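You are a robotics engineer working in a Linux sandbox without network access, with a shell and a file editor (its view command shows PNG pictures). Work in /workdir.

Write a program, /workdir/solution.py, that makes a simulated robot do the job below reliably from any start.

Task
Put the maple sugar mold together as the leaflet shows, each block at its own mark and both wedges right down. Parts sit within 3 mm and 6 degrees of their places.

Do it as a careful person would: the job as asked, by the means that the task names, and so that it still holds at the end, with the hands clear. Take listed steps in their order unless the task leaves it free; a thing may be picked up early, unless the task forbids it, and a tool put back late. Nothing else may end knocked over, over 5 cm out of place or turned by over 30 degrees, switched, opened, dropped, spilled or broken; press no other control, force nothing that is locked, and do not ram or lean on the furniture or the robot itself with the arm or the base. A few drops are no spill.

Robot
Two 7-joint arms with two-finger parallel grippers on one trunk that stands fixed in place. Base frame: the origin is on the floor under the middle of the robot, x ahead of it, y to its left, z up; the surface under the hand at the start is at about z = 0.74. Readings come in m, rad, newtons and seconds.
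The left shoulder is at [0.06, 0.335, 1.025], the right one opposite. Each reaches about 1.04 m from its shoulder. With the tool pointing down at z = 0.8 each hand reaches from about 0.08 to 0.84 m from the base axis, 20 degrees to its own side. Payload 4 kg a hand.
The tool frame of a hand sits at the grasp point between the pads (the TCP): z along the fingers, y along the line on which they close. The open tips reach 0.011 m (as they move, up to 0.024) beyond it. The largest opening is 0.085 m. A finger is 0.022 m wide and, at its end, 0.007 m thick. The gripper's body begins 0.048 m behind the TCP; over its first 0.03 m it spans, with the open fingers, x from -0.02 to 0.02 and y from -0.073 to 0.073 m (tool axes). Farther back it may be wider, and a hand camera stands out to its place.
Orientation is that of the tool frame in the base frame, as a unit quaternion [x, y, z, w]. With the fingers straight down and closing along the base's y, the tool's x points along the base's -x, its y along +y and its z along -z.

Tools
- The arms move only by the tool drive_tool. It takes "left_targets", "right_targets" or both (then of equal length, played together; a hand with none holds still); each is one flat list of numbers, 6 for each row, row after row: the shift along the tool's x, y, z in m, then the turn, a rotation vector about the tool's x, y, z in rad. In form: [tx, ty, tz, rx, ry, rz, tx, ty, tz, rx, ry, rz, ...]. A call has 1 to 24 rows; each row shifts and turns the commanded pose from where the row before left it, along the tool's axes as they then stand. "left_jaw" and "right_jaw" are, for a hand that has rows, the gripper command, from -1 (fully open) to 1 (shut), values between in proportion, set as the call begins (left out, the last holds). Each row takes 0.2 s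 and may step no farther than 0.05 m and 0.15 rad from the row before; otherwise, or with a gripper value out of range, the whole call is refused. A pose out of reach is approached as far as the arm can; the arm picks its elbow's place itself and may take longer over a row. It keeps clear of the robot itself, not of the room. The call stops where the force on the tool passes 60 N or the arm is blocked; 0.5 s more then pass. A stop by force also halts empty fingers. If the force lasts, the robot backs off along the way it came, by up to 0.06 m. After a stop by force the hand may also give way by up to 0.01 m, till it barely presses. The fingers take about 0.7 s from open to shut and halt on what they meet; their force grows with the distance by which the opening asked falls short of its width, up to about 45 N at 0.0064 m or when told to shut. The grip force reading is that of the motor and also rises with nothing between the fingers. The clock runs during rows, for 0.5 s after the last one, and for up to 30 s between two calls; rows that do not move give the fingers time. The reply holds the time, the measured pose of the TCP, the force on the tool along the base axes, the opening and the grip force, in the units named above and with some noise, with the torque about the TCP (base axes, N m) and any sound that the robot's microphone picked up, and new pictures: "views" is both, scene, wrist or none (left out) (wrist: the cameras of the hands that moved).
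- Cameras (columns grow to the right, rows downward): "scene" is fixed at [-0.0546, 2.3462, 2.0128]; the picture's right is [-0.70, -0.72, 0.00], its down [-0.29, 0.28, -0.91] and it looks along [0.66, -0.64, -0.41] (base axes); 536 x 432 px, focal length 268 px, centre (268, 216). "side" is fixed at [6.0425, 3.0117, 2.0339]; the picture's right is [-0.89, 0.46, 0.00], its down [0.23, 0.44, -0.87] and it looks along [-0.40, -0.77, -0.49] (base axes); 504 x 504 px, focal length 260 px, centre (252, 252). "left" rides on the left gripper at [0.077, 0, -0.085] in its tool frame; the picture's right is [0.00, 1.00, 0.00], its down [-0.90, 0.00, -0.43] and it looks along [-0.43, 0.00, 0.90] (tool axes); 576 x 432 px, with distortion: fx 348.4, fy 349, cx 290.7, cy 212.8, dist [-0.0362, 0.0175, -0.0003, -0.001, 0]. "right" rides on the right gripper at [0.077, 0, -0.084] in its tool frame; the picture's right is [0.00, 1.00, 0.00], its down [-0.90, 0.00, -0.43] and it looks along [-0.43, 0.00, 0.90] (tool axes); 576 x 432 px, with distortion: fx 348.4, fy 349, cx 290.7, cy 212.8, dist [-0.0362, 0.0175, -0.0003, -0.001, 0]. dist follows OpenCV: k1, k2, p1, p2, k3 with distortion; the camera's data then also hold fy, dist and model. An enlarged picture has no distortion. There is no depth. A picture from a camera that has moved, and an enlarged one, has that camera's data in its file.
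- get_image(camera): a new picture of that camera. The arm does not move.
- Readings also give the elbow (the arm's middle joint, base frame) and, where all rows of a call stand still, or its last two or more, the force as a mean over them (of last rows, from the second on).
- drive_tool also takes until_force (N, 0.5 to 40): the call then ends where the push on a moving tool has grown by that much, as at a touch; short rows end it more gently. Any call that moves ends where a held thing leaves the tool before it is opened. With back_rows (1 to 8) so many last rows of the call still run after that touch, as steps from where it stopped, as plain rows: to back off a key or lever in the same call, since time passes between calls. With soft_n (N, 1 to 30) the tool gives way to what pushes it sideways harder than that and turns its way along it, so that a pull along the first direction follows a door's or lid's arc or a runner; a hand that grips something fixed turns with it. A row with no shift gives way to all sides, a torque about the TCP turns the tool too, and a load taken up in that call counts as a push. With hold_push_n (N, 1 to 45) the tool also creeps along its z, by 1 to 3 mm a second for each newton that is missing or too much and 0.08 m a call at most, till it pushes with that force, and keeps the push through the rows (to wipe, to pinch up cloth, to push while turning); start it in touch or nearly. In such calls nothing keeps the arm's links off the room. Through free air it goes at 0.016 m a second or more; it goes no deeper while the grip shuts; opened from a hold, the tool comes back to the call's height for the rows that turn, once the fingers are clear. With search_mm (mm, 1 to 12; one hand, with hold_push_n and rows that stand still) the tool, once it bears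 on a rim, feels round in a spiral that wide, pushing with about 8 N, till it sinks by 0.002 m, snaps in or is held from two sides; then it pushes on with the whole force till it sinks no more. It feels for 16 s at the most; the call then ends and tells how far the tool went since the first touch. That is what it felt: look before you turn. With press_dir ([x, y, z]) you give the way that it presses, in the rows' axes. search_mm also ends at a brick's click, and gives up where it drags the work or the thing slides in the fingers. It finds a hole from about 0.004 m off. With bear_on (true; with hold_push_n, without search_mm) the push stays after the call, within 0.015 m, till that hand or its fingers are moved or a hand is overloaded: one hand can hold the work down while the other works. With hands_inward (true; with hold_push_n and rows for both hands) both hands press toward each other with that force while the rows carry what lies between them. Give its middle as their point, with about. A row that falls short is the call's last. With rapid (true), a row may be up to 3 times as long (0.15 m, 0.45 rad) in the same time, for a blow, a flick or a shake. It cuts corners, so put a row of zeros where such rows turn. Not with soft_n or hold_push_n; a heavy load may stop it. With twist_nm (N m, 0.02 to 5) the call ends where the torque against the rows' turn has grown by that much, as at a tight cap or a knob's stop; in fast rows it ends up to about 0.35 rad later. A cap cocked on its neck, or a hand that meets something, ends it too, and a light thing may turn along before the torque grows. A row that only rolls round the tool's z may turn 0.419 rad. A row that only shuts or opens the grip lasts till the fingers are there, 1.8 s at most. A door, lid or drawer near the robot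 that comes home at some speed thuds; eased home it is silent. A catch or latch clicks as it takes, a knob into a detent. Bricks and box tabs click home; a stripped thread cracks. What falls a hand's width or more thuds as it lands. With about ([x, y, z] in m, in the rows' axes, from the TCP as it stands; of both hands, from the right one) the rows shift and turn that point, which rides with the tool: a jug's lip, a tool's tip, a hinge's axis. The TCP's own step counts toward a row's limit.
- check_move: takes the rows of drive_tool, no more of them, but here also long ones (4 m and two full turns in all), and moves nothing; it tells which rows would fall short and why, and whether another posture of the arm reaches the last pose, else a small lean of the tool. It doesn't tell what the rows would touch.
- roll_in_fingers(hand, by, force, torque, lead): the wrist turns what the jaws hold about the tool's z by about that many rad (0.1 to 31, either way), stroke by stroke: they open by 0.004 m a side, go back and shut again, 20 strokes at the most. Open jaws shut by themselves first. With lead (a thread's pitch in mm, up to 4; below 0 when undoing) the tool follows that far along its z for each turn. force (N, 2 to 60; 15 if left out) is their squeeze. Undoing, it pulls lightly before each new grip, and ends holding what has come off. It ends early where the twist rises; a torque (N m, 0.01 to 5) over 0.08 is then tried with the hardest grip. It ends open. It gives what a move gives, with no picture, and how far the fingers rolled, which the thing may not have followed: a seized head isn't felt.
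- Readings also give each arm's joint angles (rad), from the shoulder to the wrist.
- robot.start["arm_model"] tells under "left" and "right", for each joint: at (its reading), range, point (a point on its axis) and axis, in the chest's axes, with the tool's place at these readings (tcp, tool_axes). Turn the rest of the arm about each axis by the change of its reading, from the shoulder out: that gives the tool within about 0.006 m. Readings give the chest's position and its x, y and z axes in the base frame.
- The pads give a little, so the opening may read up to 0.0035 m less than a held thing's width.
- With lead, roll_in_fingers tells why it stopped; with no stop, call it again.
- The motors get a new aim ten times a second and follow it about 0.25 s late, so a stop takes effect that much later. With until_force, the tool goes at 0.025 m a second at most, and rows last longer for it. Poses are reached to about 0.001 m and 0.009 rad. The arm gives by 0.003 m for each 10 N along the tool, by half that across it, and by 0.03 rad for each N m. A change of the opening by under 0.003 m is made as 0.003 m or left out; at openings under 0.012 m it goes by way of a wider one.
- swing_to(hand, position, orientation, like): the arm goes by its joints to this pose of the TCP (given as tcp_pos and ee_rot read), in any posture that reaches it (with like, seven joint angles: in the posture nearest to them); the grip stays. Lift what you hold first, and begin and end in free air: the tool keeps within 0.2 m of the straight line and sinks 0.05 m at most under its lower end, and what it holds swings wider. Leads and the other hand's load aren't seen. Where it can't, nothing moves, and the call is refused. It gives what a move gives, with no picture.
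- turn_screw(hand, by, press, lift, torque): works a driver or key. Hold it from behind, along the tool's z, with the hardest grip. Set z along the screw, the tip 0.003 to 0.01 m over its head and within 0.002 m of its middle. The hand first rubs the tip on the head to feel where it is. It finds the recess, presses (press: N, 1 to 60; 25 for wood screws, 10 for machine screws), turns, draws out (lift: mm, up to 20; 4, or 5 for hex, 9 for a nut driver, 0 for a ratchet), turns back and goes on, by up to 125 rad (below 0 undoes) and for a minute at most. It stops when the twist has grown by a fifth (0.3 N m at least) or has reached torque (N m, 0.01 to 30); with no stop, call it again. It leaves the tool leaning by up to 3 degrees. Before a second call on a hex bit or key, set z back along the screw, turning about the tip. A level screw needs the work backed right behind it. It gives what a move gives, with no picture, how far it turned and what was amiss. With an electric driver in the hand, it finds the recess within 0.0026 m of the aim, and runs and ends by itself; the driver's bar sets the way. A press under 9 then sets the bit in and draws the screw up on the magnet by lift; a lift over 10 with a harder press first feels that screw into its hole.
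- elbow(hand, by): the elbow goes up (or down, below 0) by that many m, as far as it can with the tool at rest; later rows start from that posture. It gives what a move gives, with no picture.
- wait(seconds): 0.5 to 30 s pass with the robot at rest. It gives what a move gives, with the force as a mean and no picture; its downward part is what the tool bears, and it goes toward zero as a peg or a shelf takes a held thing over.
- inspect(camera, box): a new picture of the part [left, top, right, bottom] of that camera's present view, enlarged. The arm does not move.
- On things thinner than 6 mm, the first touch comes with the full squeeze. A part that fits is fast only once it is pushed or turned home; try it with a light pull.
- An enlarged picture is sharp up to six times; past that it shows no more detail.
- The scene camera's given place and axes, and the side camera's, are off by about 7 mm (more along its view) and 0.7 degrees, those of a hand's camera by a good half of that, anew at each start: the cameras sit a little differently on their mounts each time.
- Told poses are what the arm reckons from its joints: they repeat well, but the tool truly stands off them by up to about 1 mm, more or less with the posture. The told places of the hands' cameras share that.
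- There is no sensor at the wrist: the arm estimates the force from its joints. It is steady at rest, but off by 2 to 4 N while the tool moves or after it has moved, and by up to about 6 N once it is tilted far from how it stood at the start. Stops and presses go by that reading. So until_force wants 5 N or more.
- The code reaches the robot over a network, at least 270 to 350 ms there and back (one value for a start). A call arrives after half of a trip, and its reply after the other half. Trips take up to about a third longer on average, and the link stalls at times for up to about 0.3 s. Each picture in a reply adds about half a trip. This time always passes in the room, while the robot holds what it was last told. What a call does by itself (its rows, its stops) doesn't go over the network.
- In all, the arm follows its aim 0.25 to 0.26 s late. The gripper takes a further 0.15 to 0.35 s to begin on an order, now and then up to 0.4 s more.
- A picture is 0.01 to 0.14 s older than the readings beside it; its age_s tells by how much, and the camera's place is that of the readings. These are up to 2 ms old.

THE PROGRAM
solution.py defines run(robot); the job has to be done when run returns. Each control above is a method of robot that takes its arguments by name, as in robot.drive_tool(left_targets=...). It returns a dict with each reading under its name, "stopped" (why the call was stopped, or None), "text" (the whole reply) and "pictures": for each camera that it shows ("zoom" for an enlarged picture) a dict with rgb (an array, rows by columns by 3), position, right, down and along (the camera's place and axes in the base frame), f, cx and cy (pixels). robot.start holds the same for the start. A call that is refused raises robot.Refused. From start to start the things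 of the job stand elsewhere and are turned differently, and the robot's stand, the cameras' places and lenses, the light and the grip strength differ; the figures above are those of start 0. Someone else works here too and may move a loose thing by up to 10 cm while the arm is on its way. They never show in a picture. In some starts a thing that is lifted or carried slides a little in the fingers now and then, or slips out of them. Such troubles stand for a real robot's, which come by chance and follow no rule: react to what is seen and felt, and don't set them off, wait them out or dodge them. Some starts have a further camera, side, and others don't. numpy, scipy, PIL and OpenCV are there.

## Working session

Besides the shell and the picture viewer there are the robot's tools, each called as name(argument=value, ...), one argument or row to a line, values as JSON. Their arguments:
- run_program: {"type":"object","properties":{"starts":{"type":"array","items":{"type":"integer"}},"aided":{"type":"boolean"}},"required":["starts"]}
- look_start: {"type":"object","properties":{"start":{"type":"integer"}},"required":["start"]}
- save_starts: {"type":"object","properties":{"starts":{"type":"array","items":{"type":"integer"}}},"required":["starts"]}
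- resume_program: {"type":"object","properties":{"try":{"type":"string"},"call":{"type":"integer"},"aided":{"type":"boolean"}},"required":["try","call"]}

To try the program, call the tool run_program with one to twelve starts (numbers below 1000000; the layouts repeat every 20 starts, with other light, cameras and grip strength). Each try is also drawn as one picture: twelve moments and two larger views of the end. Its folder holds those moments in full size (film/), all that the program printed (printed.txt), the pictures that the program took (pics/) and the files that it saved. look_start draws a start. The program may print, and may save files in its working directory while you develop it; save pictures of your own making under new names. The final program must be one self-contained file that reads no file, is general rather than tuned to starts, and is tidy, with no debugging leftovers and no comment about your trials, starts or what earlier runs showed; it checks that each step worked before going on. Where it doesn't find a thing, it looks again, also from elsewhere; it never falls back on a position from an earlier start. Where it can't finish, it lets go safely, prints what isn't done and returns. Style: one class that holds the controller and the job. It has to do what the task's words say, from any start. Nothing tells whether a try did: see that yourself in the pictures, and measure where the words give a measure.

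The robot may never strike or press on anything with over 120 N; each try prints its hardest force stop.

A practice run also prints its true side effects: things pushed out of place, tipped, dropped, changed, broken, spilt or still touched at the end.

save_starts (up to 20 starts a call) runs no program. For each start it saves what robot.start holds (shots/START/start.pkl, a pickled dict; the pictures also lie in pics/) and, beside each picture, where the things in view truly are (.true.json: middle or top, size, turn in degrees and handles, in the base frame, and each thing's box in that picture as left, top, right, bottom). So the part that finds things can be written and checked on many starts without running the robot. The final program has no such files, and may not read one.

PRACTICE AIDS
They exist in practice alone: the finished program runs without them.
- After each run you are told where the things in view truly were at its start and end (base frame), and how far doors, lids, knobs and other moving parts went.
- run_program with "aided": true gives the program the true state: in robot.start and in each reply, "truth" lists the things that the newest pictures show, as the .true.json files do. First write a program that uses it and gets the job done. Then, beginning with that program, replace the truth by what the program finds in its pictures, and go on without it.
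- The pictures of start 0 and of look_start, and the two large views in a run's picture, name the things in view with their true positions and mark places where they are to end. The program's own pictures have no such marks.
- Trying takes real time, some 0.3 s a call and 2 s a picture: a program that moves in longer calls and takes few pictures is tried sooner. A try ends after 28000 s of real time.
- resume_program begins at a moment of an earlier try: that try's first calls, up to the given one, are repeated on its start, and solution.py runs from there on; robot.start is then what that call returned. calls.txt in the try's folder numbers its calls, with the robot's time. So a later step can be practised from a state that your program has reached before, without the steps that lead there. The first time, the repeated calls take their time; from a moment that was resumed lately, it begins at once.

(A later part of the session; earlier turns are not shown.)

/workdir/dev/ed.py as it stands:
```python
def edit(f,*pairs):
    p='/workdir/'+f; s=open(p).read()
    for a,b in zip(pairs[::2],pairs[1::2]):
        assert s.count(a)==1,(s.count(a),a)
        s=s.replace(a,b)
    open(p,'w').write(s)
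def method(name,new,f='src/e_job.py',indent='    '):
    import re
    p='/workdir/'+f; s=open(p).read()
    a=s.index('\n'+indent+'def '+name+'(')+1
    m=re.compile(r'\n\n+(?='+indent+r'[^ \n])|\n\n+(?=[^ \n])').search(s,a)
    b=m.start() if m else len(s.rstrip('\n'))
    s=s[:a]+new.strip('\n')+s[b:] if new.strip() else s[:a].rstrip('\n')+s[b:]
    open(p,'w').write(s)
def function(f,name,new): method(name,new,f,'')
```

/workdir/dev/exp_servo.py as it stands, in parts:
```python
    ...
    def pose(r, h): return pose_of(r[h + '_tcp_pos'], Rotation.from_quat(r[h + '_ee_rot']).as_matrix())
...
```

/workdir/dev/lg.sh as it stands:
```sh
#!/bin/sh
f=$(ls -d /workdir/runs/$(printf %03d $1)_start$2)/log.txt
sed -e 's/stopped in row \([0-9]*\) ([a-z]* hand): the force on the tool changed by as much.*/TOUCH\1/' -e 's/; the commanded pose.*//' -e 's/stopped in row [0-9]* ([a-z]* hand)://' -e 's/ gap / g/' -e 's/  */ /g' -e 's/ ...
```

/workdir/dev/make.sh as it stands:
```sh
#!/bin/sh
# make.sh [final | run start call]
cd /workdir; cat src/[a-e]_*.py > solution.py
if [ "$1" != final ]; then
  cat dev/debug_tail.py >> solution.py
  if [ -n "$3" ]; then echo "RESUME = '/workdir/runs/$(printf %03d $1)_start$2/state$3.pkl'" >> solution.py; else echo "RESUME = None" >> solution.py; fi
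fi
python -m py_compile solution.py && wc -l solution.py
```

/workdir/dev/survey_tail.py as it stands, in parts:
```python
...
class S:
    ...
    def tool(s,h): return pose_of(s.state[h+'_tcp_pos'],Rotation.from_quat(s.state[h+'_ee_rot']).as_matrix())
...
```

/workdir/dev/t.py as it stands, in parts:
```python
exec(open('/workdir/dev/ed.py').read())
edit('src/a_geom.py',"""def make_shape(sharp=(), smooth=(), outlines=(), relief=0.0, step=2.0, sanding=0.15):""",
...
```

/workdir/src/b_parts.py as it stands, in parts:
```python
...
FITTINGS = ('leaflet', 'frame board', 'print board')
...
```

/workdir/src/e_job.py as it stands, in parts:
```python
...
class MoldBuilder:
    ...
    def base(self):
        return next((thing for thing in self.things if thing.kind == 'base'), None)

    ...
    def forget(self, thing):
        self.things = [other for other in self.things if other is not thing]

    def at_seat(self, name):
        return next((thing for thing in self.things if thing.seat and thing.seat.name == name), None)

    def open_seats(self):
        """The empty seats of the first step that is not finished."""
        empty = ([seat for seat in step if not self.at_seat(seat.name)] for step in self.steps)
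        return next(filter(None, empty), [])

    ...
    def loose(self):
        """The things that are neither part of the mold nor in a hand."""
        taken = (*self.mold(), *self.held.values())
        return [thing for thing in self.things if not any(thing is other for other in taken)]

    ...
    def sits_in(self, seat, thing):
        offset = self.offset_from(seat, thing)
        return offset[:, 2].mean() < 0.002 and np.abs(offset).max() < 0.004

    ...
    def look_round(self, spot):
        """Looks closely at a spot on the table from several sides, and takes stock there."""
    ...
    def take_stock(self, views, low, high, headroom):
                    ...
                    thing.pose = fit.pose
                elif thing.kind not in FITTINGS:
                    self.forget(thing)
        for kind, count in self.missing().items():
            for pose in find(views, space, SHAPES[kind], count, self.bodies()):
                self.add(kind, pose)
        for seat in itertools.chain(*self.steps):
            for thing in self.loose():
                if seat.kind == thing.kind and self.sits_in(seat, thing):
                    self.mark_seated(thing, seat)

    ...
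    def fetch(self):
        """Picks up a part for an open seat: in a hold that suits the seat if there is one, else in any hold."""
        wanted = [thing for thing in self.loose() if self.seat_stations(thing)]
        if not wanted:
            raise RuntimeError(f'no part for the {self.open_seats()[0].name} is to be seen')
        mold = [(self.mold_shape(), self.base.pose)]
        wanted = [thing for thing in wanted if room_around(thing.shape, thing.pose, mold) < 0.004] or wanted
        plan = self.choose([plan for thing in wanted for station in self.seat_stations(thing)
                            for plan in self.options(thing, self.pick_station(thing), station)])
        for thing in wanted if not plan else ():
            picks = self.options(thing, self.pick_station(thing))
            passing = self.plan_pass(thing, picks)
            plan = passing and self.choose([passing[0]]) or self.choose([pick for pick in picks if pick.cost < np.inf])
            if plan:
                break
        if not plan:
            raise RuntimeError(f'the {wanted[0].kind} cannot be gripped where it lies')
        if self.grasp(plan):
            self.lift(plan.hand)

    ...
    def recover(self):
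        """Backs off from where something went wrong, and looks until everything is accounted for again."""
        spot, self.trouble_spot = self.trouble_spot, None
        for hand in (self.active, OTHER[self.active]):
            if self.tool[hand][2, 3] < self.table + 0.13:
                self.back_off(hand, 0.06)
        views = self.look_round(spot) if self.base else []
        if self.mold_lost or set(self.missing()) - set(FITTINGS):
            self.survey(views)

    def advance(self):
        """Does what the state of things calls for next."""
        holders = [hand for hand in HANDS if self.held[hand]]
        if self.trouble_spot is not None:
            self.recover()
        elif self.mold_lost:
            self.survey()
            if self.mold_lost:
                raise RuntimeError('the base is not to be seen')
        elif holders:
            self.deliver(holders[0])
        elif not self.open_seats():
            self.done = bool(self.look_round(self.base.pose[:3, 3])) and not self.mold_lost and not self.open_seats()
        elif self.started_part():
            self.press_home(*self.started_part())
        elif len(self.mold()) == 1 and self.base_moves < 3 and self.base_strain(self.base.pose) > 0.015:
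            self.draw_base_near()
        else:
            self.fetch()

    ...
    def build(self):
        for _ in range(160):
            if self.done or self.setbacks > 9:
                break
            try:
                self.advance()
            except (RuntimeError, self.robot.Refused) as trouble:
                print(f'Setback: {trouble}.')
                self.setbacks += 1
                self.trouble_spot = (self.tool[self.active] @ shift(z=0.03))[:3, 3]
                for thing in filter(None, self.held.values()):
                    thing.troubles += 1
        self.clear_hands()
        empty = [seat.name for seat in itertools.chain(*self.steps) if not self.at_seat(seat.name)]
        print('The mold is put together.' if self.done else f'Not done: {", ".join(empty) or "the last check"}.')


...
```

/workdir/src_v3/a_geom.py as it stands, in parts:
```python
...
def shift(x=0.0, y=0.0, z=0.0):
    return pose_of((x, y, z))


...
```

```bash
cd /workdir && cat > /tmp/e1.py <<'EOF'
exec(open('/workdir/dev/ed.py').read())
edit('src/e_job.py',
"""        if not plan:
            raise RuntimeError(f'the {wanted[0].kind} cannot be gripped where it lies')
""","""        if not plan:
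            self.trouble_spot = wanted[0].pose[:3, 3]
            raise RuntimeError(f'the {wanted[0].kind} cannot be gripped where it lies')
""",
"""                self.trouble_spot = (self.tool[self.active] @ shift(z=0.03))[:3, 3]
""","""                if self.trouble_spot is None:
                    self.trouble_spot = (self.tool[self.active] @ shift(z=0.03))[:3, 3]
""",
"""        views = self.look_round(spot) if self.base else []
        if self.mold_lost""","""        views = self.look_round(spot) if self.base else []
        if self.setbacks in (4, 7):
            for thing in self.loose():
                if thing.kind not in FITTINGS:
                    self.forget(thing)
        if self.mold_lost""",
'''        """Backs off from where something went wrong, and looks until everything is accounted for again."""
''','''        """Backs off from where something went wrong, and looks until everything is accounted for again.

        When setbacks go on, the loose parts are all sought afresh.
        """
''',
"""            self.done = bool(self.look_round(self.base.pose[:3, 3])) and not self.mold_lost and not self.open_seats()
""","""            self.check_whole()
""",
"""    def advance(self):
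""","""    def check_whole(self):
        \"\"\"Looks over the finished mold from several sides. A part that is not in its seat leaves that seat open.\"\"\"
        if not self.look_round(self.base.pose[:3, 3]):
            raise RuntimeError('the finished mold cannot be looked over')
        self.done = not self.mold_lost and not self.open_seats()

    def advance(self):
""",
"""                if seat.kind == thing.kind and self.sits_in(seat, thing):
""","""                if seat.kind == thing.kind and not self.at_seat(seat.name) and self.sits_in(seat, thing):
""")
EOF
python /tmp/e1.py && dev/make.sh
```

```text
1873 solution.py
```

run_program(
  starts=[28,29,33,34,35,38,39,42,36],
)

```text
start 28: the program ran to its end; ended at 2665 s after 2311 calls; force stops 0; side effects: none; picture: runs/021_start28/film.png
truly, at the start (base frame, m): mold base middle [0.573, 0.054, 0.771], turned -174.0 degrees; tree block middle [0.553, -0.329, 0.76], turned -96.0 degrees; heart block middle [0.568, -0.132, 0.758], turned -106.0 degrees; star block middle [0.547, -0.246, 0.76], turned -90.0 degrees; divider middle [0.678, -0.199, 0.783], turned -92.0 degrees; divider middle [0.676, -0.259, 0.783], turned -92.0 degrees; divider middle [0.674, -0.319, 0.783], turned -92.0 degrees; mold side middle [0.533, 0.378, 0.773], turned -91.0 degrees; yoke middle [0.735, 0.474, 0.768], turned 117.0 degrees; wedge middle [0.709, 0.409, 0.781], turned -91.0 degrees; mold side middle [0.585, 0.377, 0.773], turned 89.0 degrees; yoke middle [0.676, 0.224, 0.768], turned -43.0 degrees; wedge middle [0.707, 0.339, 0.781], turned -91.0 degrees; mold frame board middle [0.623, 0.376, 0.76], turned -91.0 degrees; mold print board middle [0.631, -0.258, 0.752], turned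 -92.0 degrees
truly, at the end (base frame, m): mold base middle [0.574, 0.056, 0.771], turned -175.0 degrees; tree block middle [0.632, 0.058, 0.767], turned -175.0 degrees; heart block middle [0.574, 0.053, 0.767], turned -175.0 degrees; star block middle [0.517, 0.048, 0.767], turned -174.0 degrees; divider middle [0.546, 0.05, 0.788], turned -175.0 degrees; divider middle [0.603, 0.055, 0.788], turned -175.0 degrees; divider middle [0.488, 0.045, 0.788], turned -175.0 degrees; mold side middle [0.571, 0.09, 0.78], turned -175.0 degrees; yoke middle [0.462, 0.046, 0.793], turned -175.0 degrees; wedge middle [0.682, 0.113, 0.804], turned 4.0 degrees; mold side middle [0.578, 0.016, 0.78], turned 5.0 degrees; yoke middle [0.687, 0.068, 0.793], turned -175.0 degrees; wedge middle [0.457, 0.093, 0.804], turned -175.0 degrees; mold frame board middle [0.623, 0.376, 0.76], turned -91.0 degrees; mold print board middle [0.631, -0.258, 0.752], turned -92.0 degrees
Setback: the star-end wedge does not go in.
Setback: the star-end wedge does not go in.
Setback: the star-end wedge does not go in.
Setback: there is no place to put the wedge down.
The mold is put together.
seated 12 t 2665.1 cpu 216 rail 0.19 edge 0.65

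start 29: the program ran to its end; ended at 1522 s after 931 calls; force stops 0; side effects: none; picture: runs/021_start29/film.png
truly, at the start (base frame, m): mold base middle [0.669, -0.018, 0.771], turned 163.0 degrees; tree block middle [0.525, -0.383, 0.749], turned 110.0 degrees; heart block middle [0.553, -0.202, 0.757], turned 96.0 degrees; star block middle [0.574, -0.273, 0.76], turned -114.0 degrees; divider middle [0.714, -0.237, 0.783], turned -85.0 degrees; divider middle [0.718, -0.296, 0.783], turned -85.0 degrees; divider middle [0.723, -0.356, 0.783], turned -85.0 degrees; mold side middle [0.58, 0.309, 0.773], turned -92.0 degrees; yoke middle [0.743, 0.432, 0.768], turned 150.0 degrees; wedge middle [0.757, 0.337, 0.781], turned -92.0 degrees; mold side middle [0.632, 0.307, 0.773], turned 88.0 degrees; yoke middle [0.75, 0.151, 0.768], turned -124.0 degrees; wedge middle [0.754, 0.267, 0.781], turned -92.0 degrees; mold frame board middle [0.67, 0.305, 0.76], turned -92.0 degrees; mold print board middle [0.674, -0.3, 0.752], turned -85.0 degrees
truly, at the end (base frame, m): mold base middle [0.543, 0.036, 0.771], turned 171.0 degrees; tree block middle [0.6, 0.024, 0.767], turned 170.0 degrees; heart block middle [0.542, 0.033, 0.767], turned 171.0 degrees; star block middle [0.486, 0.042, 0.767], turned 170.0 degrees; divider middle [0.572, 0.029, 0.788], turned 171.0 degrees; divider middle [0.514, 0.038, 0.788], turned -9.0 degrees; divider middle [0.457, 0.048, 0.788], turned -9.0 degrees; mold side middle [0.537, -0.004, 0.78], turned -9.0 degrees; yoke middle [0.656, 0.018, 0.793], turned 170.0 degrees; wedge middle [0.44, 0.101, 0.804], turned 171.0 degrees; mold side middle [0.549, 0.07, 0.78], turned 171.0 degrees; yoke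 middle [0.433, 0.055, 0.793], turned 171.0 degrees; wedge middle [0.663, 0.064, 0.804], turned -9.0 degrees; battery charger middle [0.56, 0.78, 0.89], turned 90.0 degrees; mold frame board middle [0.67, 0.305, 0.76], turned -92.0 degrees; mold print board middle [0.674, -0.3, 0.752], turned -85.0 degrees
Setback: the base is not to be seen.
Setback: the base is not to be seen.
The mold is put together.
seated 12 t 1521.3 cpu 82 rail 0.32 edge 0.61

start 33: the program ran to its end; ended at 889 s after 543 calls; force stops 0; side effects: none; picture: runs/021_start33/film.png
truly, at the start (base frame, m): mold base middle [0.539, -0.063, 0.771], turned 26.0 degrees; tree block middle [0.423, -0.433, 0.755], turned -126.0 degrees; heart block middle [0.501, -0.273, 0.76], turned -91.0 degrees; star block middle [0.5, -0.347, 0.76], turned -91.0 degrees; divider middle [0.604, -0.288, 0.783], turned -91.0 degrees; divider middle [0.603, -0.348, 0.783], turned -91.0 degrees; divider middle [0.602, -0.408, 0.783], turned -91.0 degrees; mold side middle [0.48, 0.251, 0.773], turned -91.0 degrees; yoke middle [0.635, 0.375, 0.768], turned -131.0 degrees; mold side middle [0.532, 0.25, 0.773], turned 89.0 degrees; yoke middle [0.628, 0.142, 0.773], turned 61.0 degrees; wedge middle [0.654, 0.212, 0.781], turned -91.0 degrees; mold print board middle [0.558, -0.347, 0.752], turned -91.0 degrees; mold frame board middle [0.57, 0.249, 0.76], turned -91.0 degrees
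truly, at the end (base frame, m): mold base middle [0.487, -0.057, 0.771], turned 26.0 degrees; tree block middle [0.434, -0.079, 0.767], turned 26.0 degrees; heart block middle [0.486, -0.055, 0.767], turned 26.0 degrees; star block middle [0.538, -0.029, 0.767], turned 26.0 degrees; divider middle [0.513, -0.042, 0.788], turned -154.0 degrees; divider middle [0.46, -0.067, 0.788], turned 26.0 degrees; divider middle [0.565, -0.017, 0.788], turned -154.0 degrees; mold side middle [0.502, -0.088, 0.78], turned 26.0 degrees; yoke middle [0.59, -0.009, 0.793], turned 26.0 degrees; wedge middle [0.61, -0.051, 0.804], turned -157.0 degrees; mold side middle [0.47, -0.021, 0.78], turned -154.0 degrees; yoke middle [0.387, -0.107, 0.793], turned 26.0 degrees; wedge middle [0.406, -0.149, 0.804], turned -154.0 degrees; mold print board middle [0.558, -0.347, 0.752], turned -91.0 degrees; battery charger middle [0.46, 0.73, 0.89], turned 90.0 degrees; mold frame board middle [0.57, 0.249, 0.76], turned -91.0 degrees
The mold is put together.
seated 12 t 889.0 cpu 59 rail 0.29 edge 0.56

start 34: the program ran to its end; ended at 882 s after 532 calls; force stops 0; side effects: none; picture: runs/021_start34/film.png
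truly, at the start (base frame, m): mold base middle [0.667, -0.026, 0.771], turned 145.0 degrees; tree block middle [0.607, -0.381, 0.76], turned -90.0 degrees; heart block middle [0.611, -0.21, 0.76], turned 94.0 degrees; star block middle [0.55, -0.297, 0.757], turned -3.0 degrees; divider middle [0.709, -0.247, 0.783], turned -90.0 degrees; divider middle [0.71, -0.307, 0.783], turned -90.0 degrees; divider middle [0.71, -0.367, 0.783], turned -90.0 degrees; mold side middle [0.594, 0.344, 0.773], turned -97.0 degrees; yoke middle [0.749, 0.417, 0.773], turned 101.0 degrees; wedge middle [0.772, 0.359, 0.781], turned -97.0 degrees; mold side middle [0.646, 0.338, 0.773], turned 83.0 degrees; yoke middle [0.697, 0.259, 0.773], turned -7.0 degrees; wedge middle [0.764, 0.289, 0.781], turned -97.0 degrees; mold frame board middle [0.683, 0.334, 0.76], turned -97.0 degrees; mold print board middle [0.665, -0.307, 0.752], turned -90.0 degrees
truly, at the end (base frame, m): mold base middle [0.53, 0.041, 0.771], turned 146.0 degrees; tree block middle [0.577, 0.006, 0.767], turned 146.0 degrees; heart block middle [0.529, 0.039, 0.767], turned 146.0 degrees; star block middle [0.48, 0.071, 0.767], turned 146.0 degrees; divider middle [0.457, 0.088, 0.788], turned -34.0 degrees; divider middle [0.554, 0.023, 0.788], turned -34.0 degrees; divider middle [0.505, 0.055, 0.788], turned -34.0 degrees; mold side middle [0.55, 0.069, 0.78], turned 146.0 degrees; yoke middle [0.438, 0.104, 0.793], turned 146.0 degrees; wedge middle [0.65, 0.017, 0.804], turned -33.0 degrees; mold side middle [0.508, 0.007, 0.78], turned -34.0 degrees; yoke middle [0.625, -0.022, 0.793], turned 147.0 degrees; wedge middle [0.464, 0.143, 0.804], turned -34.0 degrees; mold print board middle [0.665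, -0.307, 0.752], turned -90.0 degrees; battery charger middle [0.56, 0.78, 0.89], turned 90.0 degrees; mold frame board middle [0.683, 0.334, 0.76], turned -97.0 degrees
The mold is put together.
seated 12 t 882.1 cpu 58 rail 0.31 edge 0.60

start 35: the program ran to its end; ended at 918 s after 532 calls; force stops 0; side effects: none; picture: runs/021_start35/film.png
truly, at the start (base frame, m): mold base middle [0.534, -0.014, 0.771], turned 13.0 degrees; tree block middle [0.494, -0.387, 0.76], turned -82.0 degrees; heart block middle [0.46, -0.22, 0.76], turned -129.0 degrees; star block middle [0.483, -0.314, 0.76], turned -82.0 degrees; divider middle [0.577, -0.24, 0.783], turned -82.0 degrees; divider middle [0.585, -0.3, 0.783], turned -82.0 degrees; divider middle [0.594, -0.359, 0.783], turned -82.0 degrees; mold side middle [0.483, 0.3, 0.773], turned -90.0 degrees; yoke middle [0.628, 0.425, 0.768], turned -13.0 degrees; wedge middle [0.658, 0.336, 0.781], turned -90.0 degrees; mold side middle [0.535, 0.3, 0.773], turned 90.0 degrees; yoke middle [0.589, 0.179, 0.768], turned 166.0 degrees; wedge middle [0.658, 0.266, 0.781], turned -90.0 degrees; mold print board middle [0.541, -0.306, 0.752], turned -82.0 degrees; mold frame board middle [0.573, 0.301, 0.76], turned -90.0 degrees; sugar mold leaflet middle [0.814, 0.09, 0.873], turned -88.0 degrees
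truly, at the end (base frame, m): mold base middle [0.503, 0.004, 0.771], turned 9.0 degrees; tree block middle [0.446, -0.002, 0.767], turned 9.0 degrees; heart block middle [0.503, 0.007, 0.767], turned 9.0 degrees; star block middle [0.56, 0.016, 0.767], turned 9.0 degrees; divider middle [0.474, 0.002, 0.788], turned -171.0 degrees; divider middle [0.589, 0.021, 0.788], turned -172.0 degrees; divider middle [0.532, 0.012, 0.788], turned -172.0 degrees; mold side middle [0.497, 0.044, 0.78], turned -171.0 degrees; yoke middle [0.615, 0.02, 0.793], turned 9.0 degrees; wedge middle [0.623, -0.026, 0.804], turned 11.0 degrees; mold side middle [0.508, -0.03, 0.78], turned 9.0 degrees; yoke middle [0.392, -0.014, 0.793], turned 9.0 degrees; wedge middle [0.399, -0.06, 0.804], turned -171.0 degrees; mold print board middle [0.541, -0.306, 0.752], turned -82.0 degrees; mold frame board middle [0.573, 0.301, 0.76], turned -90.0 degrees; battery charger middle [0.46, 0.78, 0.89], turned 90.0 degrees
The mold is put together.
seated 12 t 917.6 cpu 64 rail 0.25 edge 0.60

start 38: the program ran to its end; ended at 875 s after 535 calls; force stops 0; side effects: none; picture: runs/021_start38/film.png
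truly, at the start (base frame, m): mold base middle [0.519, -0.066, 0.771], turned 93.0 degrees; tree block middle [0.463, -0.436, 0.76], turned -28.0 degrees; heart block middle [0.489, -0.263, 0.76], turned 118.0 degrees; star block middle [0.495, -0.357, 0.76], turned -93.0 degrees; divider middle [0.6, -0.302, 0.783], turned -93.0 degrees; divider middle [0.598, -0.362, 0.783], turned -93.0 degrees; divider middle [0.595, -0.421, 0.783], turned -93.0 degrees; mold side middle [0.485, 0.25, 0.773], turned -90.0 degrees; yoke middle [0.597, 0.322, 0.773], turned 0.0 degrees; wedge middle [0.66, 0.285, 0.781], turned -90.0 degrees; mold side middle [0.537, 0.25, 0.773], turned 90.0 degrees; yoke middle [0.643, 0.094, 0.768], turned -3.0 degrees; wedge middle [0.66, 0.215, 0.781], turned -90.0 degrees; mold print board middle [0.553, -0.36, 0.752], turned -93.0 degrees; mold frame board middle [0.575, 0.25, 0.76], turned -90.0 degrees
truly, at the end (base frame, m): mold base middle [0.408, -0.06, 0.771], turned 92.0 degrees; tree block middle [0.407, -0.118, 0.767], turned 92.0 degrees; heart block middle [0.405, -0.06, 0.767], turned 92.0 degrees; star block middle [0.403, -0.002, 0.767], turned 92.0 degrees; divider middle [0.406, -0.089, 0.788], turned -87.0 degrees; divider middle [0.403, 0.026, 0.788], turned -88.0 degrees; divider middle [0.405, -0.032, 0.788], turned -88.0 degrees; mold side middle [0.442, -0.059, 0.78], turned 92.0 degrees; yoke middle [0.413, -0.174, 0.793], turned 92.0 degrees; wedge middle [0.452, 0.054, 0.804], turned -88.0 degrees; mold side middle [0.368, -0.062, 0.78], turned -88.0 degrees; yoke middle [0.405, 0.053, 0.793], turned 92.0 degrees; wedge middle [0.459, -0.172, 0.804], turned 92.0 degrees; mold print board middle [0.553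, -0.36, 0.752], turned -93.0 degrees; battery charger middle [0.46, 0.73, 0.89], turned 90.0 degrees; lamp battery middle [0.63, 0.67, 0.881], turned -86.0 degrees
The mold is put together.
seated 12 t 875.2 cpu 62 rail 0.31 edge 0.56

start 39: the program ran to its end; ended at 885 s after 529 calls; force stops 0; side effects: none; picture: runs/021_start39/film.png
truly, at the start (base frame, m): mold base middle [0.597, -0.128, 0.771], turned 21.0 degrees; tree block middle [0.482, -0.457, 0.749], turned 179.0 degrees; heart block middle [0.557, -0.331, 0.76], turned -90.0 degrees; star block middle [0.589, -0.399, 0.76], turned -179.0 degrees; divider middle [0.66, -0.345, 0.783], turned -90.0 degrees; divider middle [0.66, -0.405, 0.783], turned -90.0 degrees; divider middle [0.66, -0.465, 0.783], turned -90.0 degrees; mold side middle [0.544, 0.209, 0.773], turned -92.0 degrees; yoke middle [0.729, 0.343, 0.768], turned 103.0 degrees; wedge middle [0.72, 0.237, 0.781], turned -92.0 degrees; mold side middle [0.596, 0.207, 0.773], turned 88.0 degrees; yoke middle [0.669, 0.072, 0.768], turned 176.0 degrees; wedge middle [0.718, 0.167, 0.781], turned -92.0 degrees; mold frame board middle [0.634, 0.205, 0.76], turned -92.0 degrees; mold print board middle [0.615, -0.405, 0.752], turned -90.0 degrees; sugar mold leaflet middle [0.884, -0.069, 0.873], turned -85.0 degrees
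truly, at the end (base frame, m): mold base middle [0.454, -0.042, 0.771], turned -14.0 degrees; tree block middle [0.398, -0.024, 0.767], turned -15.0 degrees; heart block middle [0.455, -0.039, 0.767], turned -14.0 degrees; star block middle [0.51, -0.053, 0.767], turned -14.0 degrees; divider middle [0.427, -0.031, 0.788], turned -15.0 degrees; divider middle [0.483, -0.046, 0.788], turned -15.0 degrees; divider middle [0.539, -0.06, 0.788], turned -14.0 degrees; mold side middle [0.464, -0.003, 0.78], turned 166.0 degrees; yoke middle [0.563, -0.072, 0.793], turned -14.0 degrees; wedge middle [0.333, -0.059, 0.804], turned -15.0 degrees; mold side middle [0.445, -0.075, 0.78], turned -14.0 degrees; yoke middle [0.344, -0.014, 0.793], turned -15.0 degrees; wedge middle [0.551, -0.117, 0.804], turned 165.0 degrees; battery charger middle [0.51, 0.68, 0.89], turned 90.0 degrees; mold print board middle [0.615, -0.405, 0.752], turned -90.0 degrees; lamp battery middle [0.68, 0.62, 0.881], turned -86.0 degrees
The mold is put together.
seated 12 t 885.1 cpu 58 rail 0.21 edge 0.50

start 42: the program ran to its end; ended at 967 s after 574 calls; force stops 0; side effects: none; picture: runs/021_start42/film.png
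truly, at the start (base frame, m): mold base middle [0.583, -0.117, 0.771], turned 179.0 degrees; tree block middle [0.476, -0.469, 0.76], turned 178.0 degrees; heart block middle [0.516, -0.282, 0.757], turned 90.0 degrees; star block middle [0.507, -0.405, 0.76], turned -90.0 degrees; divider middle [0.61, -0.345, 0.783], turned -90.0 degrees; divider middle [0.61, -0.405, 0.783], turned -90.0 degrees; divider middle [0.61, -0.465, 0.783], turned -90.0 degrees; mold side middle [0.485, 0.2, 0.773], turned -90.0 degrees; yoke middle [0.62, 0.337, 0.768], turned -43.0 degrees; wedge middle [0.66, 0.235, 0.781], turned -90.0 degrees; mold side middle [0.537, 0.2, 0.773], turned 90.0 degrees; yoke middle [0.692, 0.076, 0.751], turned -132.0 degrees; wedge middle [0.66, 0.165, 0.781], turned -90.0 degrees; mold frame board middle [0.575, 0.2, 0.76], turned -90.0 degrees; mold print board middle [0.565, -0.405, 0.752], turned -90.0 degrees; sugar mold leaflet middle [0.845, -0.104, 0.873], turned -89.0 degrees
truly, at the end (base frame, m): mold base middle [0.487, -0.058, 0.771], turned 179.0 degrees; tree block middle [0.545, -0.062, 0.767], turned 179.0 degrees; heart block middle [0.487, -0.061, 0.767], turned 180.0 degrees; star block middle [0.429, -0.061, 0.767], turned 179.0 degrees; divider middle [0.516, -0.061, 0.788], turned 179.0 degrees; divider middle [0.459, -0.06, 0.788], turned -1.0 degrees; divider middle [0.401, -0.059, 0.788], turned -1.0 degrees; mold side middle [0.487, -0.098, 0.78], turned -1.0 degrees; yoke middle [0.601, -0.059, 0.793], turned 179.0 degrees; wedge middle [0.602, -0.013, 0.804], turned 179.0 degrees; mold side middle [0.488, -0.024, 0.78], turned 179.0 degrees; yoke middle [0.375, -0.055, 0.793], turned 179.0 degrees; wedge middle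 [0.376, -0.009, 0.804], turned 179.0 degrees; battery charger middle [0.46, 0.68, 0.89], turned 90.0 degrees; mold print board middle [0.565, -0.404, 0.752], turned -90.0 degrees; lamp battery middle [0.63, 0.62, 0.881], turned -86.0 degrees
truly, parts that move: battery charger power button slides from 0 (shut) to 3 (open) mm: -0 at the start, -0 to -0 on the way, -0 at the end
The mold is put together.
seated 12 t 966.9 cpu 83 rail 0.22 edge 0.50

start 36: the program ran to its end; ended at 827 s after 511 calls; force stops 0; side effects: none; picture: runs/021_start36/film.png
truly, at the start (base frame, m): mold base middle [0.519, -0.013, 0.771], turned -97.0 degrees; tree block middle [0.477, -0.397, 0.76], turned 5.0 degrees; heart block middle [0.469, -0.203, 0.76], turned 88.0 degrees; star block middle [0.453, -0.295, 0.758], turned -153.0 degrees; divider middle [0.61, -0.245, 0.783], turned -90.0 degrees; divider middle [0.61, -0.305, 0.783], turned -90.0 degrees; divider middle [0.61, -0.365, 0.783], turned -90.0 degrees; mold side middle [0.485, 0.3, 0.773], turned -90.0 degrees; yoke middle [0.676, 0.438, 0.768], turned 14.0 degrees; wedge middle [0.66, 0.335, 0.781], turned -90.0 degrees; mold side middle [0.537, 0.3, 0.773], turned 90.0 degrees; yoke middle [0.665, 0.171, 0.768], turned 173.0 degrees; wedge middle [0.66, 0.265, 0.781], turned -90.0 degrees; mold frame board middle [0.575, 0.3, 0.76], turned -90.0 degrees; mold print board middle [0.565, -0.305, 0.752], turned -90.0 degrees; sugar mold leaflet middle [0.849, -0.116, 0.873], turned -77.0 degrees
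truly, at the end (base frame, m): mold base middle [0.518, -0.009, 0.771], turned -97.0 degrees; tree block middle [0.528, 0.048, 0.767], turned -96.0 degrees; heart block middle [0.522, -0.009, 0.767], turned -97.0 degrees; star block middle [0.515, -0.066, 0.767], turned -97.0 degrees; divider middle [0.519, -0.038, 0.788], turned -97.0 degrees; divider middle [0.512, -0.095, 0.788], turned -97.0 degrees; divider middle [0.525, 0.019, 0.788], turned -97.0 degrees; mold side middle [0.558, -0.013, 0.78], turned 83.0 degrees; yoke middle [0.504, -0.12, 0.793], turned -97.0 degrees; wedge middle [0.485, 0.109, 0.804], turned -97.0 degrees; mold side middle [0.485, -0.004, 0.78], turned -97.0 degrees; yoke middle [0.531, 0.104, 0.793], turned -97.0 degrees; wedge middle [0.458, -0.114, 0.804], turned -97.0 degrees; mold print board middle [0.565, -0.305, 0.752], turned -90.0 degrees; mold frame board middle [0.575, 0.3, 0.76], turned -90.0 degrees; battery charger middle [0.46, 0.78, 0.89], turned 90.0 degrees
The mold is put together.
seated 12 t 827.3 cpu 60 rail 0.36 edge 0.61
```

```bash
cd /workdir && dev/lg.sh 21 28 | grep -v "pic \|drive" | awk '/SEATED star-end yoke|SEATED tree-end yoke/{f=1} f' | head -150 | cut -c1-200
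```

```text
SEATED star-end yoke
CHECKPOINT 1023
 CHECK left h (row 12: joint 1 at its end (1 is at the shoulder); short by 0.011 m and 0.07 rad; another posture of the arm reaches the last pose) of 16
 CHECK left h (row 14: joint 1 at its end (1 is at the shoulder); short by 0.031 m and 0.227 rad; another posture of the arm reaches the last pose) of 18
 CHECK left h (row 12: joint 1 at its end (1 is at the shoulder); short by 0.011 m and 0.017 rad; another posture of the arm reaches the last pose) of 16
 CHECK left h (row 14: joint 1 at its end (1 is at the shoulder); short by 0.012 m and 0.017 rad; another posture of the arm reaches the last pose) of 19
 CHECK left h (row 12: joint 1 at its end (1 is at the shoulder); short by 0.017 m and 0.122 rad; another posture of the arm reaches the last pose) of 16
 CHECK left h (row 14: joint 1 at its end (1 is at the shoulder); short by 0.037 m and 0.262 rad; another posture of the arm reaches the last pose) of 18
 CHECK left h (row 12: joint 1 at its end (1 is at the shoulder); short by 0.016 m and 0.017 rad; another posture of the arm reaches the last pose) of 16
 CHECK left h (row 14: joint 1 at its end (1 is at the shoulder); short by 0.017 m and 0.017 rad; another posture of the arm reaches the last pose) of 19
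 CHECK left h (row 12: joint 1 at its end (1 is at the shoulder); short by 0.042 m and 0.035 rad; another posture of the arm reaches the last pose) of 15
 CHECK left h (row 14: joint 1 at its end (1 is at the shoulder); short by 0.006 m and 0.0 rad; another posture of the arm reaches the last pose) of 19
 CHECK left h (row 12: joint 1 at its end (1 is at the shoulder); short by 0.006 m and 0.035 rad; another posture of the arm reaches the last pose) of 16
 CHECK left h (row 14: joint 1 at its end (1 is at the shoulder); short by 0.026 m and 0.175 rad; another posture of the arm reaches the last pose) of 18
 CHECK left h (row 12: joint 1 at its end (1 is at the shoulder); short by 0.021 m and 0.017 rad; another posture of the arm reaches the last pose) of 16
 CHECK left h (row 14: joint 1 at its end (1 is at the shoulder); short by 0.023 m and 0.017 rad; another posture of the arm reaches the last pose) of 19
 CHECK left h (row 12: joint 1 at its end (1 is at the shoulder); short by 0.021 m and 0.14 rad; another posture of the arm reaches the last pose) of 16
 CHECK left h (row 14: joint 1 at its end (1 is at the shoulder); short by 0.041 m and 0.279 rad; another posture of the arm reaches the last pose) of 18
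 CHECK left h (row 13: joint 1 at its end (1 is at the shoulder); short by 0.037 m and 0.279 rad; another posture of the arm reaches the last pose) of 16
 CHECK left h (row 14: joint 1 at its end (1 is at the shoulder); short by 0.02 m and 0.14 rad; another posture of the arm reaches the last pose) of 18
 CHECK left h (row 12: joint 1 at its end (1 is at the shoulder); short by 0.037 m and 0.035 rad; another posture of the arm reaches the last pose) of 15
 CHECK left h (row 15: joint 1 at its end (1 is at the shoulder); short by 0.039 m and 0.035 rad; another posture of the arm reaches the last pose) of 19
 CHECK left h (row 13: joint 1 at its end (1 is at the shoulder); short by 0.032 m and 0.244 rad; another posture of the arm reaches the last pose) of 16
 CHECK left h (row 14: joint 1 at its end (1 is at the shoulder); short by 0.011 m and 0.07 rad; another posture of the arm reaches the last pose) of 18
 CHECK left h (row 12: joint 1 at its end (1 is at the shoulder); short by 0.032 m and 0.035 rad; another posture of the arm reaches the last pose) of 15
 CHECK left h (row 15: joint 1 at its end (1 is at the shoulder); short by 0.033 m and 0.035 rad; another posture of the arm reaches the last pose) of 19
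CHOOSE none of 400 1.4s
 CHECK left h (row 11: joint 1 at its end (1 is at the shoulder); short by 0.043 m and 0.279 rad; another posture of the arm reaches the last pose) of 15
 CHECK left h (row 11: joint 1 at its end (1 is at the shoulder); short by 0.013 m and 0.07 rad; another posture of the arm reaches the last pose) of 16
 CHECK left h (row 11: joint 1 at its end (1 is at the shoulder); short by 0.039 m and 0.262 rad; another posture of the arm reaches the last pose) of 16
 CHECK left h (row 12: joint 1 at its end (1 is at the shoulder); short by 0.017 m and 0.105 rad; another posture of the arm reaches the last pose) of 18
 CHECK left h (row 10: joint 1 at its end (1 is at the shoulder); short by 0.013 m and 0.052 rad; another posture of the arm reaches the last pose) of 16
 CHECK left h (row 10: joint 1 at its end (1 is at the shoulder); short by 0.046 m and 0.227 rad; another posture of the arm reaches the last pose) of 17
 CHECK left h (row 11: joint 1 at its end (1 is at the shoulder); short by 0.009 m and 0.052 rad; another posture of the arm reaches the last pose) of 16
 CHECK left h (row 10: joint 1 at its end (1 is at the shoulder); short by 0.012 m and 0.07 rad; another posture of the arm reaches the last pose) of 17
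PASS 2.4s yoke left [] cost 1.47 tip [0. -34.26 23.77] dir [0. 0.26 -0.97] w 22 [44.] lean [20.] 
 -> yoke right ['tree-end yoke'] cost 3.72 tip [0. 53.87 32.31] dir [0. -0.5 -0.87] w 22 [32.] lean [30.] 
 at [0.54 -0.1 0.82] [array([-0.07, -0.36, -0.93]), array([0.14, 0.37, -0.92])]
CHOOSE yoke left [] cost 1.47 tip [0. -34.26 23.77] dir [0. 0.26 -0.97] w 22 [44.] lean [20.] of 1 0.0s
 see yoke 0.96 301 n3 [0.92 0.82 -1.77 0.58 -0.24 0.18]
 see yoke 0.97 300 n1 [0.15 -0.28 0.12 0.05 -0.06 -0.02]
 see yoke 0.90 243 n1 [-0.27 0.26 0.65 0.02 -0.17 -0.49]
CHECKPOINT 1086
CHOOSE none of 1 0.0s
 CHECK left h (row 2: joint 1 at its end (1 is at the shoulder); short by 0.004 m and 0.017 rad; another posture of the arm reaches the last pose) of 16
 CHECK left h (row 8: joint 1 at its end (1 is at the shoulder); short by 0.013 m and 0.122 rad; another posture of the arm reaches the last pose) of 19
 CHECK left h (row 3: joint 1 at its end (1 is at the shoulder); short by 0.018 m and 0.227 rad; another posture of the arm reaches the last pose) of 19
 CHECK left h (row 9: joint 1 at its end (1 is at the shoulder); short by 0.017 m and 0.209 rad; another posture of the arm reaches the last pose) of 21
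 CHECK left h (row 3: joint 1 at its end (1 is at the shoulder); short by 0.023 m and 0.262 rad; another posture of the arm reaches the last pose) of 18
 CHECK left h (row 12: joint 1 at its end (1 is at the shoulder); short by 0.02 m and 0.244 rad; another posture of the arm reaches the last pose) of 21
 CHECK left h (row 2: joint 1 at its end (1 is at the shoulder); short by 0.005 m and 0.07 rad; another posture of the arm reaches the last pose) of 18
 CHECK left h (row 10: joint 1 at its end (1 is at the shoulder); short by 0.013 m and 0.209 rad; another posture of the arm reaches the last pose) of 21
 CHECK left h (row 3: joint 1 at its end (1 is at the shoulder); short by 0.016 m and 0.192 rad; another posture of the arm reaches the last pose) of 18
 CHECK left h (row 10: joint 1 at its end (1 is at the shoulder); short by 0.022 m and 0.279 rad; another posture of the arm reaches the last pose) of 20
 CHECK left h (row 2: joint 1 at its end (1 is at the shoulder); short by 0.007 m and 0.087 rad; another posture of the arm reaches the last pose) of 18
 CHECK left h (row 8: joint 1 at its end (1 is at the shoulder); short by 0.007 m and 0.087 rad; another posture of the arm reaches the last pose) of 21
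 CHECK left h (row 3: joint 1 at its end (1 is at the shoulder); short by 0.028 m and 0.279 rad; another posture of the arm reaches the last pose) of 19
 CHECK left h (row 8: joint 1 at its end (1 is at the shoulder); short by 0.012 m and 0.105 rad; another posture of the arm reaches the last pose) of 21
 CHECK left h (row 3: joint 1 at its end (1 is at the shoulder); short by 0.022 m and 0.279 rad; another posture of the arm reaches the last pose) of 20
 CHECK left h (row 9: joint 1 at its end (1 is at the shoulder); short by 0.021 m and 0.279 rad; another posture of the arm reaches the last pose) of 23
 CHECK left h (row 2: joint 1 at its end (1 is at the shoulder); short by 0.009 m and 0.087 rad; another posture of the arm reaches the last pose) of 17
 CHECK left h (row 10: joint 1 at its end (1 is at the shoulder); short by 0.019 m and 0.209 rad; another posture of the arm reaches the last pose) of 20
 CHECK left h (row 2: joint 1 at its end (1 is at the shoulder); short by 0.013 m and 0.122 rad; another posture of the arm reaches the last pose) of 17
 CHECK left h (row 8: joint 1 at its end (1 is at the shoulder); short by 0.029 m and 0.279 rad; another posture of the arm reaches the last pose) of 19
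 CHECK left h (row 3: joint 1 at its end (1 is at the shoulder); short by 0.021 m and 0.244 rad; another posture of the arm reaches the last pose) of 19
 CHECK left h (row 10: joint 1 at its end (1 is at the shoulder); short by 0.011 m and 0.122 rad; another posture of the arm reaches the last pose) of 22
 CHECK left h (row 4: joint 1 at its end (1 is at the shoulder); short by 0.006 m and 0.122 rad; another posture of the arm reaches the last pose) of 17
 CHECK right (row 13: the arm would meet the other arm; short by 0.009 m and 0.052 rad; no clear posture reaches the last pose from here) of 18
 CHECK right (row 13: the arm would meet the other arm; short by 0.049 m and 0.297 rad; no clear posture reaches the last pose from here) of 20
 CHECK left h (row 2: joint 1 at its end (1 is at the shoulder); short by 0.019 m and 0.157 rad; another posture of the arm reaches the last pose) of 18
 CHECK left h (row 7: joint 1 at its end (1 is at the shoulder); short by 0.006 m and 0.035 rad; another posture of the arm reaches the last pose) of 20
PASS 0.4s none
PUT_DOWN
CHOOSE yoke left [] cost 1.78 tip [0.59 -33.53 24. ] dir [-0. 0.26 -0.97] w 22 [34.] lean [15.] of 160 0.0s
CHECKPOINT 1120
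RECOVER
 check ter the star None 0.95 125 [-0.8 -0.1 0.7] [-0.3 0.1 0.9]
 check star block None 0.79 52 [-0.5 0.3 0.3] [-0.3 0.5 0.5]
 check tar-end yoke False 0.76 170 [-24.7 -122.6 2.8] [20. 129.5 3.6]
STOCK 3s missing {} lost False table 0.7399
CHECKPOINT 1135
 CHECK left h (row 1: joint 1 at its end (1 is at the shoulder); short by 0.008 m and 0.052 rad; another posture of the arm reaches the last pose) of 9
 CHECK left h (row 2: joint 1 at its end (1 is at the shoulder); short by 0.017 m and 0.017 rad; another posture of the arm reaches the last pose) of 11
 CHECK left h (row 1: joint 1 at its end (1 is at the shoulder); short by 0.009 m and 0.052 rad; another posture of the arm reaches the last pose) of 9
 CHECK left h (row 2: joint 1 at its end (1 is at the shoulder); short by 0.017 m and 0.017 rad; another posture of the arm reaches the last pose) of 11
 CHECK left h (row 2: joint 1 at its end (1 is at the shoulder); short by 0.019 m and 0.105 rad; another posture of the arm reaches the last pose) of 9
 CHECK left h (row 2: joint 1 at its end (1 is at the shoulder); short by 0.017 m and 0.017 rad; another posture of the arm reaches the last pose) of 11
 CHECK left h (row 1: joint 1 at its end (1 is at the shoulder); short by 0.01 m and 0.052 rad; another posture of the arm reaches the last pose) of 9
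 CHECK left h (row 2: joint 1 at its end (1 is at the shoulder); short by 0.017 m and 0.017 rad; another posture of the arm reaches the last pose) of 11
 CHECK left h (row 2: joint 1 at its end (1 is at the shoulder); short by 0.018 m and 0.105 rad; another posture of the arm reaches the last pose) of 9
 CHECK left h (row 2: joint 1 at its end (1 is at the shoulder); short by 0.017 m and 0.017 rad; another posture of the arm reaches the last pose) of 11
 CHECK left h (row 1: joint 1 at its end (1 is at the shoulder); short by 0.004 m and 0.017 rad; another posture of the arm reaches the last pose) of 9
 CHECK left h (row 2: joint 1 at its end (1 is at the shoulder); short by 0.017 m and 0.017 rad; another posture of the arm reaches the last pose) of 11
 CHECK left h (row 1: joint 1 at its end (1 is at the shoulder); short by 0.011 m and 0.052 rad; another posture of the arm reaches the last pose) of 9
 CHECK left h (row 2: joint 1 at its end (1 is at the shoulder); short by 0.017 m and 0.017 rad; another posture of the arm reaches the last pose) of 11
 CHECK left h (row 2: joint 1 at its end (1 is at the shoulder); short by 0.016 m and 0.105 rad; another posture of the arm reaches the last pose) of 9
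 CHECK left h (row 2: joint 1 at its end (1 is at the shoulder); short by 0.017 m and 0.017 rad; another posture of the arm reaches the last pose) of 11
 CHECK left h (row 1: joint 1 at its end (1 is at the shoulder); short by 0.008 m and 0.052 rad; another posture of the arm reaches the last pose) of 9
 CHECK left h (row 2: joint 1 at its end (1 is at the shoulder); short by 0.017 m and 0.017 rad; another posture of the arm reaches the last pose) of 11
 CHECK left h (row 1: joint 1 at its end (1 is at the shoulder); short by 0.008 m and 0.052 rad; another posture of the arm reaches the last pose) of 9
 CHECK left h (row 2: joint 1 at its end (1 is at the shoulder); short by 0.017 m and 0.017 rad; another posture of the arm reaches the last pose) of 11
 CHECK left h (row 2: joint 1 at its end (1 is at the shoulder); short by 0.015 m and 0.105 rad; another posture of the arm reaches the last pose) of 9
 CHECK left h (row 2: joint 1 at its end (1 is at the shoulder); short by 0.017 m and 0.017 rad; another posture of the arm reaches the last pose) of 11
 CHECK left h (row 1: joint 1 at its end (1 is at the shoulder); short by 0.009 m and 0.052 rad; another posture of the arm reaches the last pose) of 9
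 CHECK left h (row 2: joint 1 at its end (1 is at the shoulder); short by 0.017 m and 0.017 rad; another posture of the arm reaches the last pose) of 11
CHOOSE none of 400 1.3s
 CHECK left h (row 11: joint 1 at its end (1 is at the shoulder); short by 0.022 m and 0.122 rad; another posture of the arm reaches the last pose) of 16
 CHECK left h (row 10: joint 1 at its end (1 is at the shoulder); short by 0.039 m and 0.209 rad; another posture of the arm reaches the last pose) of 17
 CHECK left h (row 15: joint 1 at its end (1 is at the shoulder); short by 0.034 m and 0.244 rad; another posture of the arm reaches the last pose) of 18
 CHECK left h (row 12: joint 1 at its end (1 is at the shoulder); short by 0.004 m and 0.017 rad; another posture of the arm reaches the last pose) of 19
PASS 2.2s yoke left [] cost 1.41 tip [0. 7.96 28.47] dir [0. 0.26 -0.97] w 22 [44.] lean [15.] 
 -> yoke right ['tree-end yoke'] cost 3.74 tip [0. 53.87 32.31] dir [0. -0.5 -0.87] w 22 [32.] lean [30.] 
 at [0.51 -0.1 0.84] [array([-0.01, -0.45, -0.89]), array([-0.11, 0.31, -0.94])]
CHOOSE yoke left [] cost 1.41 tip [0. 7.96 28.47] dir [0. 0.26 -0.97] w 22 [44.] lean [15.] of 1 0.0s
 see yoke 0.92 300 n3 [0.65 0.08 -0.93 -0.2 -0.1 0.03]
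 see yoke 0.93 300 n1 [0.04 -0.06 -0.06 0.05 -0.08 -0.03]
 see yoke 0.90 281 n1 [0.18 0.62 0.05 -0.09 -0.06 0.15]
CHECKPOINT 1193
 CHECK left h (row 4: joint 1 at its end (1 is at the shoulder); short by 0.004 m and 0.14 rad; another posture of the arm reaches the last pose) of 20
 CHECK left h (row 10: joint 1 at its end (1 is at the shoulder); short by 0.007 m and 0.209 rad; another posture of the arm reaches the last pose) of 22
CHOOSE none of 1 0.0s
 CHECK left h (row 3: joint 1 at its end (1 is at the shoulder); short by 0.006 m and 0.087 rad; another posture of the arm reaches the last pose) of 20
 CHECK left h (row 7: joint 1 at its end (1 is at the shoulder); short by 0.005 m and 0.07 rad; another posture of the arm reaches the last pose) of 23
 CHECK left h (row 4: joint 1 at its end (1 is at the shoulder); short by 0.013 m and 0.192 rad; another posture of the arm reaches the last pose) of 20
 CHECK left h (row 6: joint 1 at its end (1 is at the shoulder); short by 0.018 m and 0.262 rad; another posture of the arm reaches the last pose) of 22
 CHECK left h (row 3: joint 1 at its end (1 is at the shoulder); short by 0.016 m and 0.157 rad; another posture of the arm reaches the last pose) of 20
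 CHECK left h (row 5: joint 1 at its end (1 is at the shoulder); short by 0.027 m and 0.279 rad; another posture of the arm reaches the last pose) of 22
 CHECK left h (row 6: joint 1 at its end (1 is at the shoulder); short by 0.008 m and 0.227 rad; another posture of the arm reaches the last pose) of 21
PASS 0.4s yoke left [] cost 0.00 tip [0.55 7.26 28.33] dir [0. 0.26 -0.97] w 22 [] lean [] 
 -> yoke right ['tree-end yoke'] cost 3.45 tip [0. 60.57 31.91] dir [0. -0.5 -0.87] w 22 [32.] lean [30.] 
 at [0.63 0.16 0.84] [array([0.11, -0.39, -0.91]), array([0.05, 0.37, -0.93])]
HAND_OVER
 CHECK left h (row 6: joint 1 at its end (1 is at the shoulder); short by 0.004 m and 0.262 rad; another posture of the arm reaches the last pose) of 19
 see yoke 0.89 283 n1 [-0. -0.08 -0.08 -0.14 0.08 -0.05]
 see yoke 0.87 281 n3 [-0.85 3.52 0.3 0.24 0.1 -0.22]
 see yoke 0.88 277 n1 [0.16 0.35 -0.23 0.02 0.05 0.1 ]
 see yoke 0.94 276 n1 [0.05 -0.31 0.63 0.01 0.2 0.12]
CHECKPOINT 1228
CHOOSE yoke right ['tree-end yoke'] cost 1.54 tip [0.55 60.24 31.27] dir [-0.01 -0.5 -0.87] w 22 [32.] lean [30.] of 1 0.0s
 see yoke 0.89 275 n1 [-0.08 -0.13 0.06 -0.05 0.19 0.05]
 see base 0.86 895 n3 [0.14 0.67 1.59 -0.38 -0.04 0.01] side 0.87 145 side 0.95 282
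 offset [-1.28 2.14 42.2 ] [-1.08 2.33 42.74]
 see yoke 0.89 275 n1 [-0.01 -0.13 0.04 -0.01 0.01 -0.02]
 see base 0.89 806 n3 [0. 0.06 -0.03 0.03 -0.01 -0.04] side 0.85 106 side 0.97 249
 offset [-0.19 0.42 32.02] [-0.03 0.54 32.42]
 see yoke 0.83 273 n1 [-0.01 -0.22 0.08 -0.04 0.19 0.03]
 see base 0.91 529 n3 [0.27 -0.08 0.1 0.03 0.01 -0.06] side 0.89 47 side 0.99 193
 offset [-0.97 -0.13 11.12] [-0.79 -0.03 11.34]
 see yoke 0.90 275 n1 [-0.08 -0.05 -0.02 -0.02 0.04 -0.16]
 see base 0.89 459 n3 [-0.18 0.06 0.22 0.05 -0.03 -0.08] side 0.85 44 side 0.99 155
```

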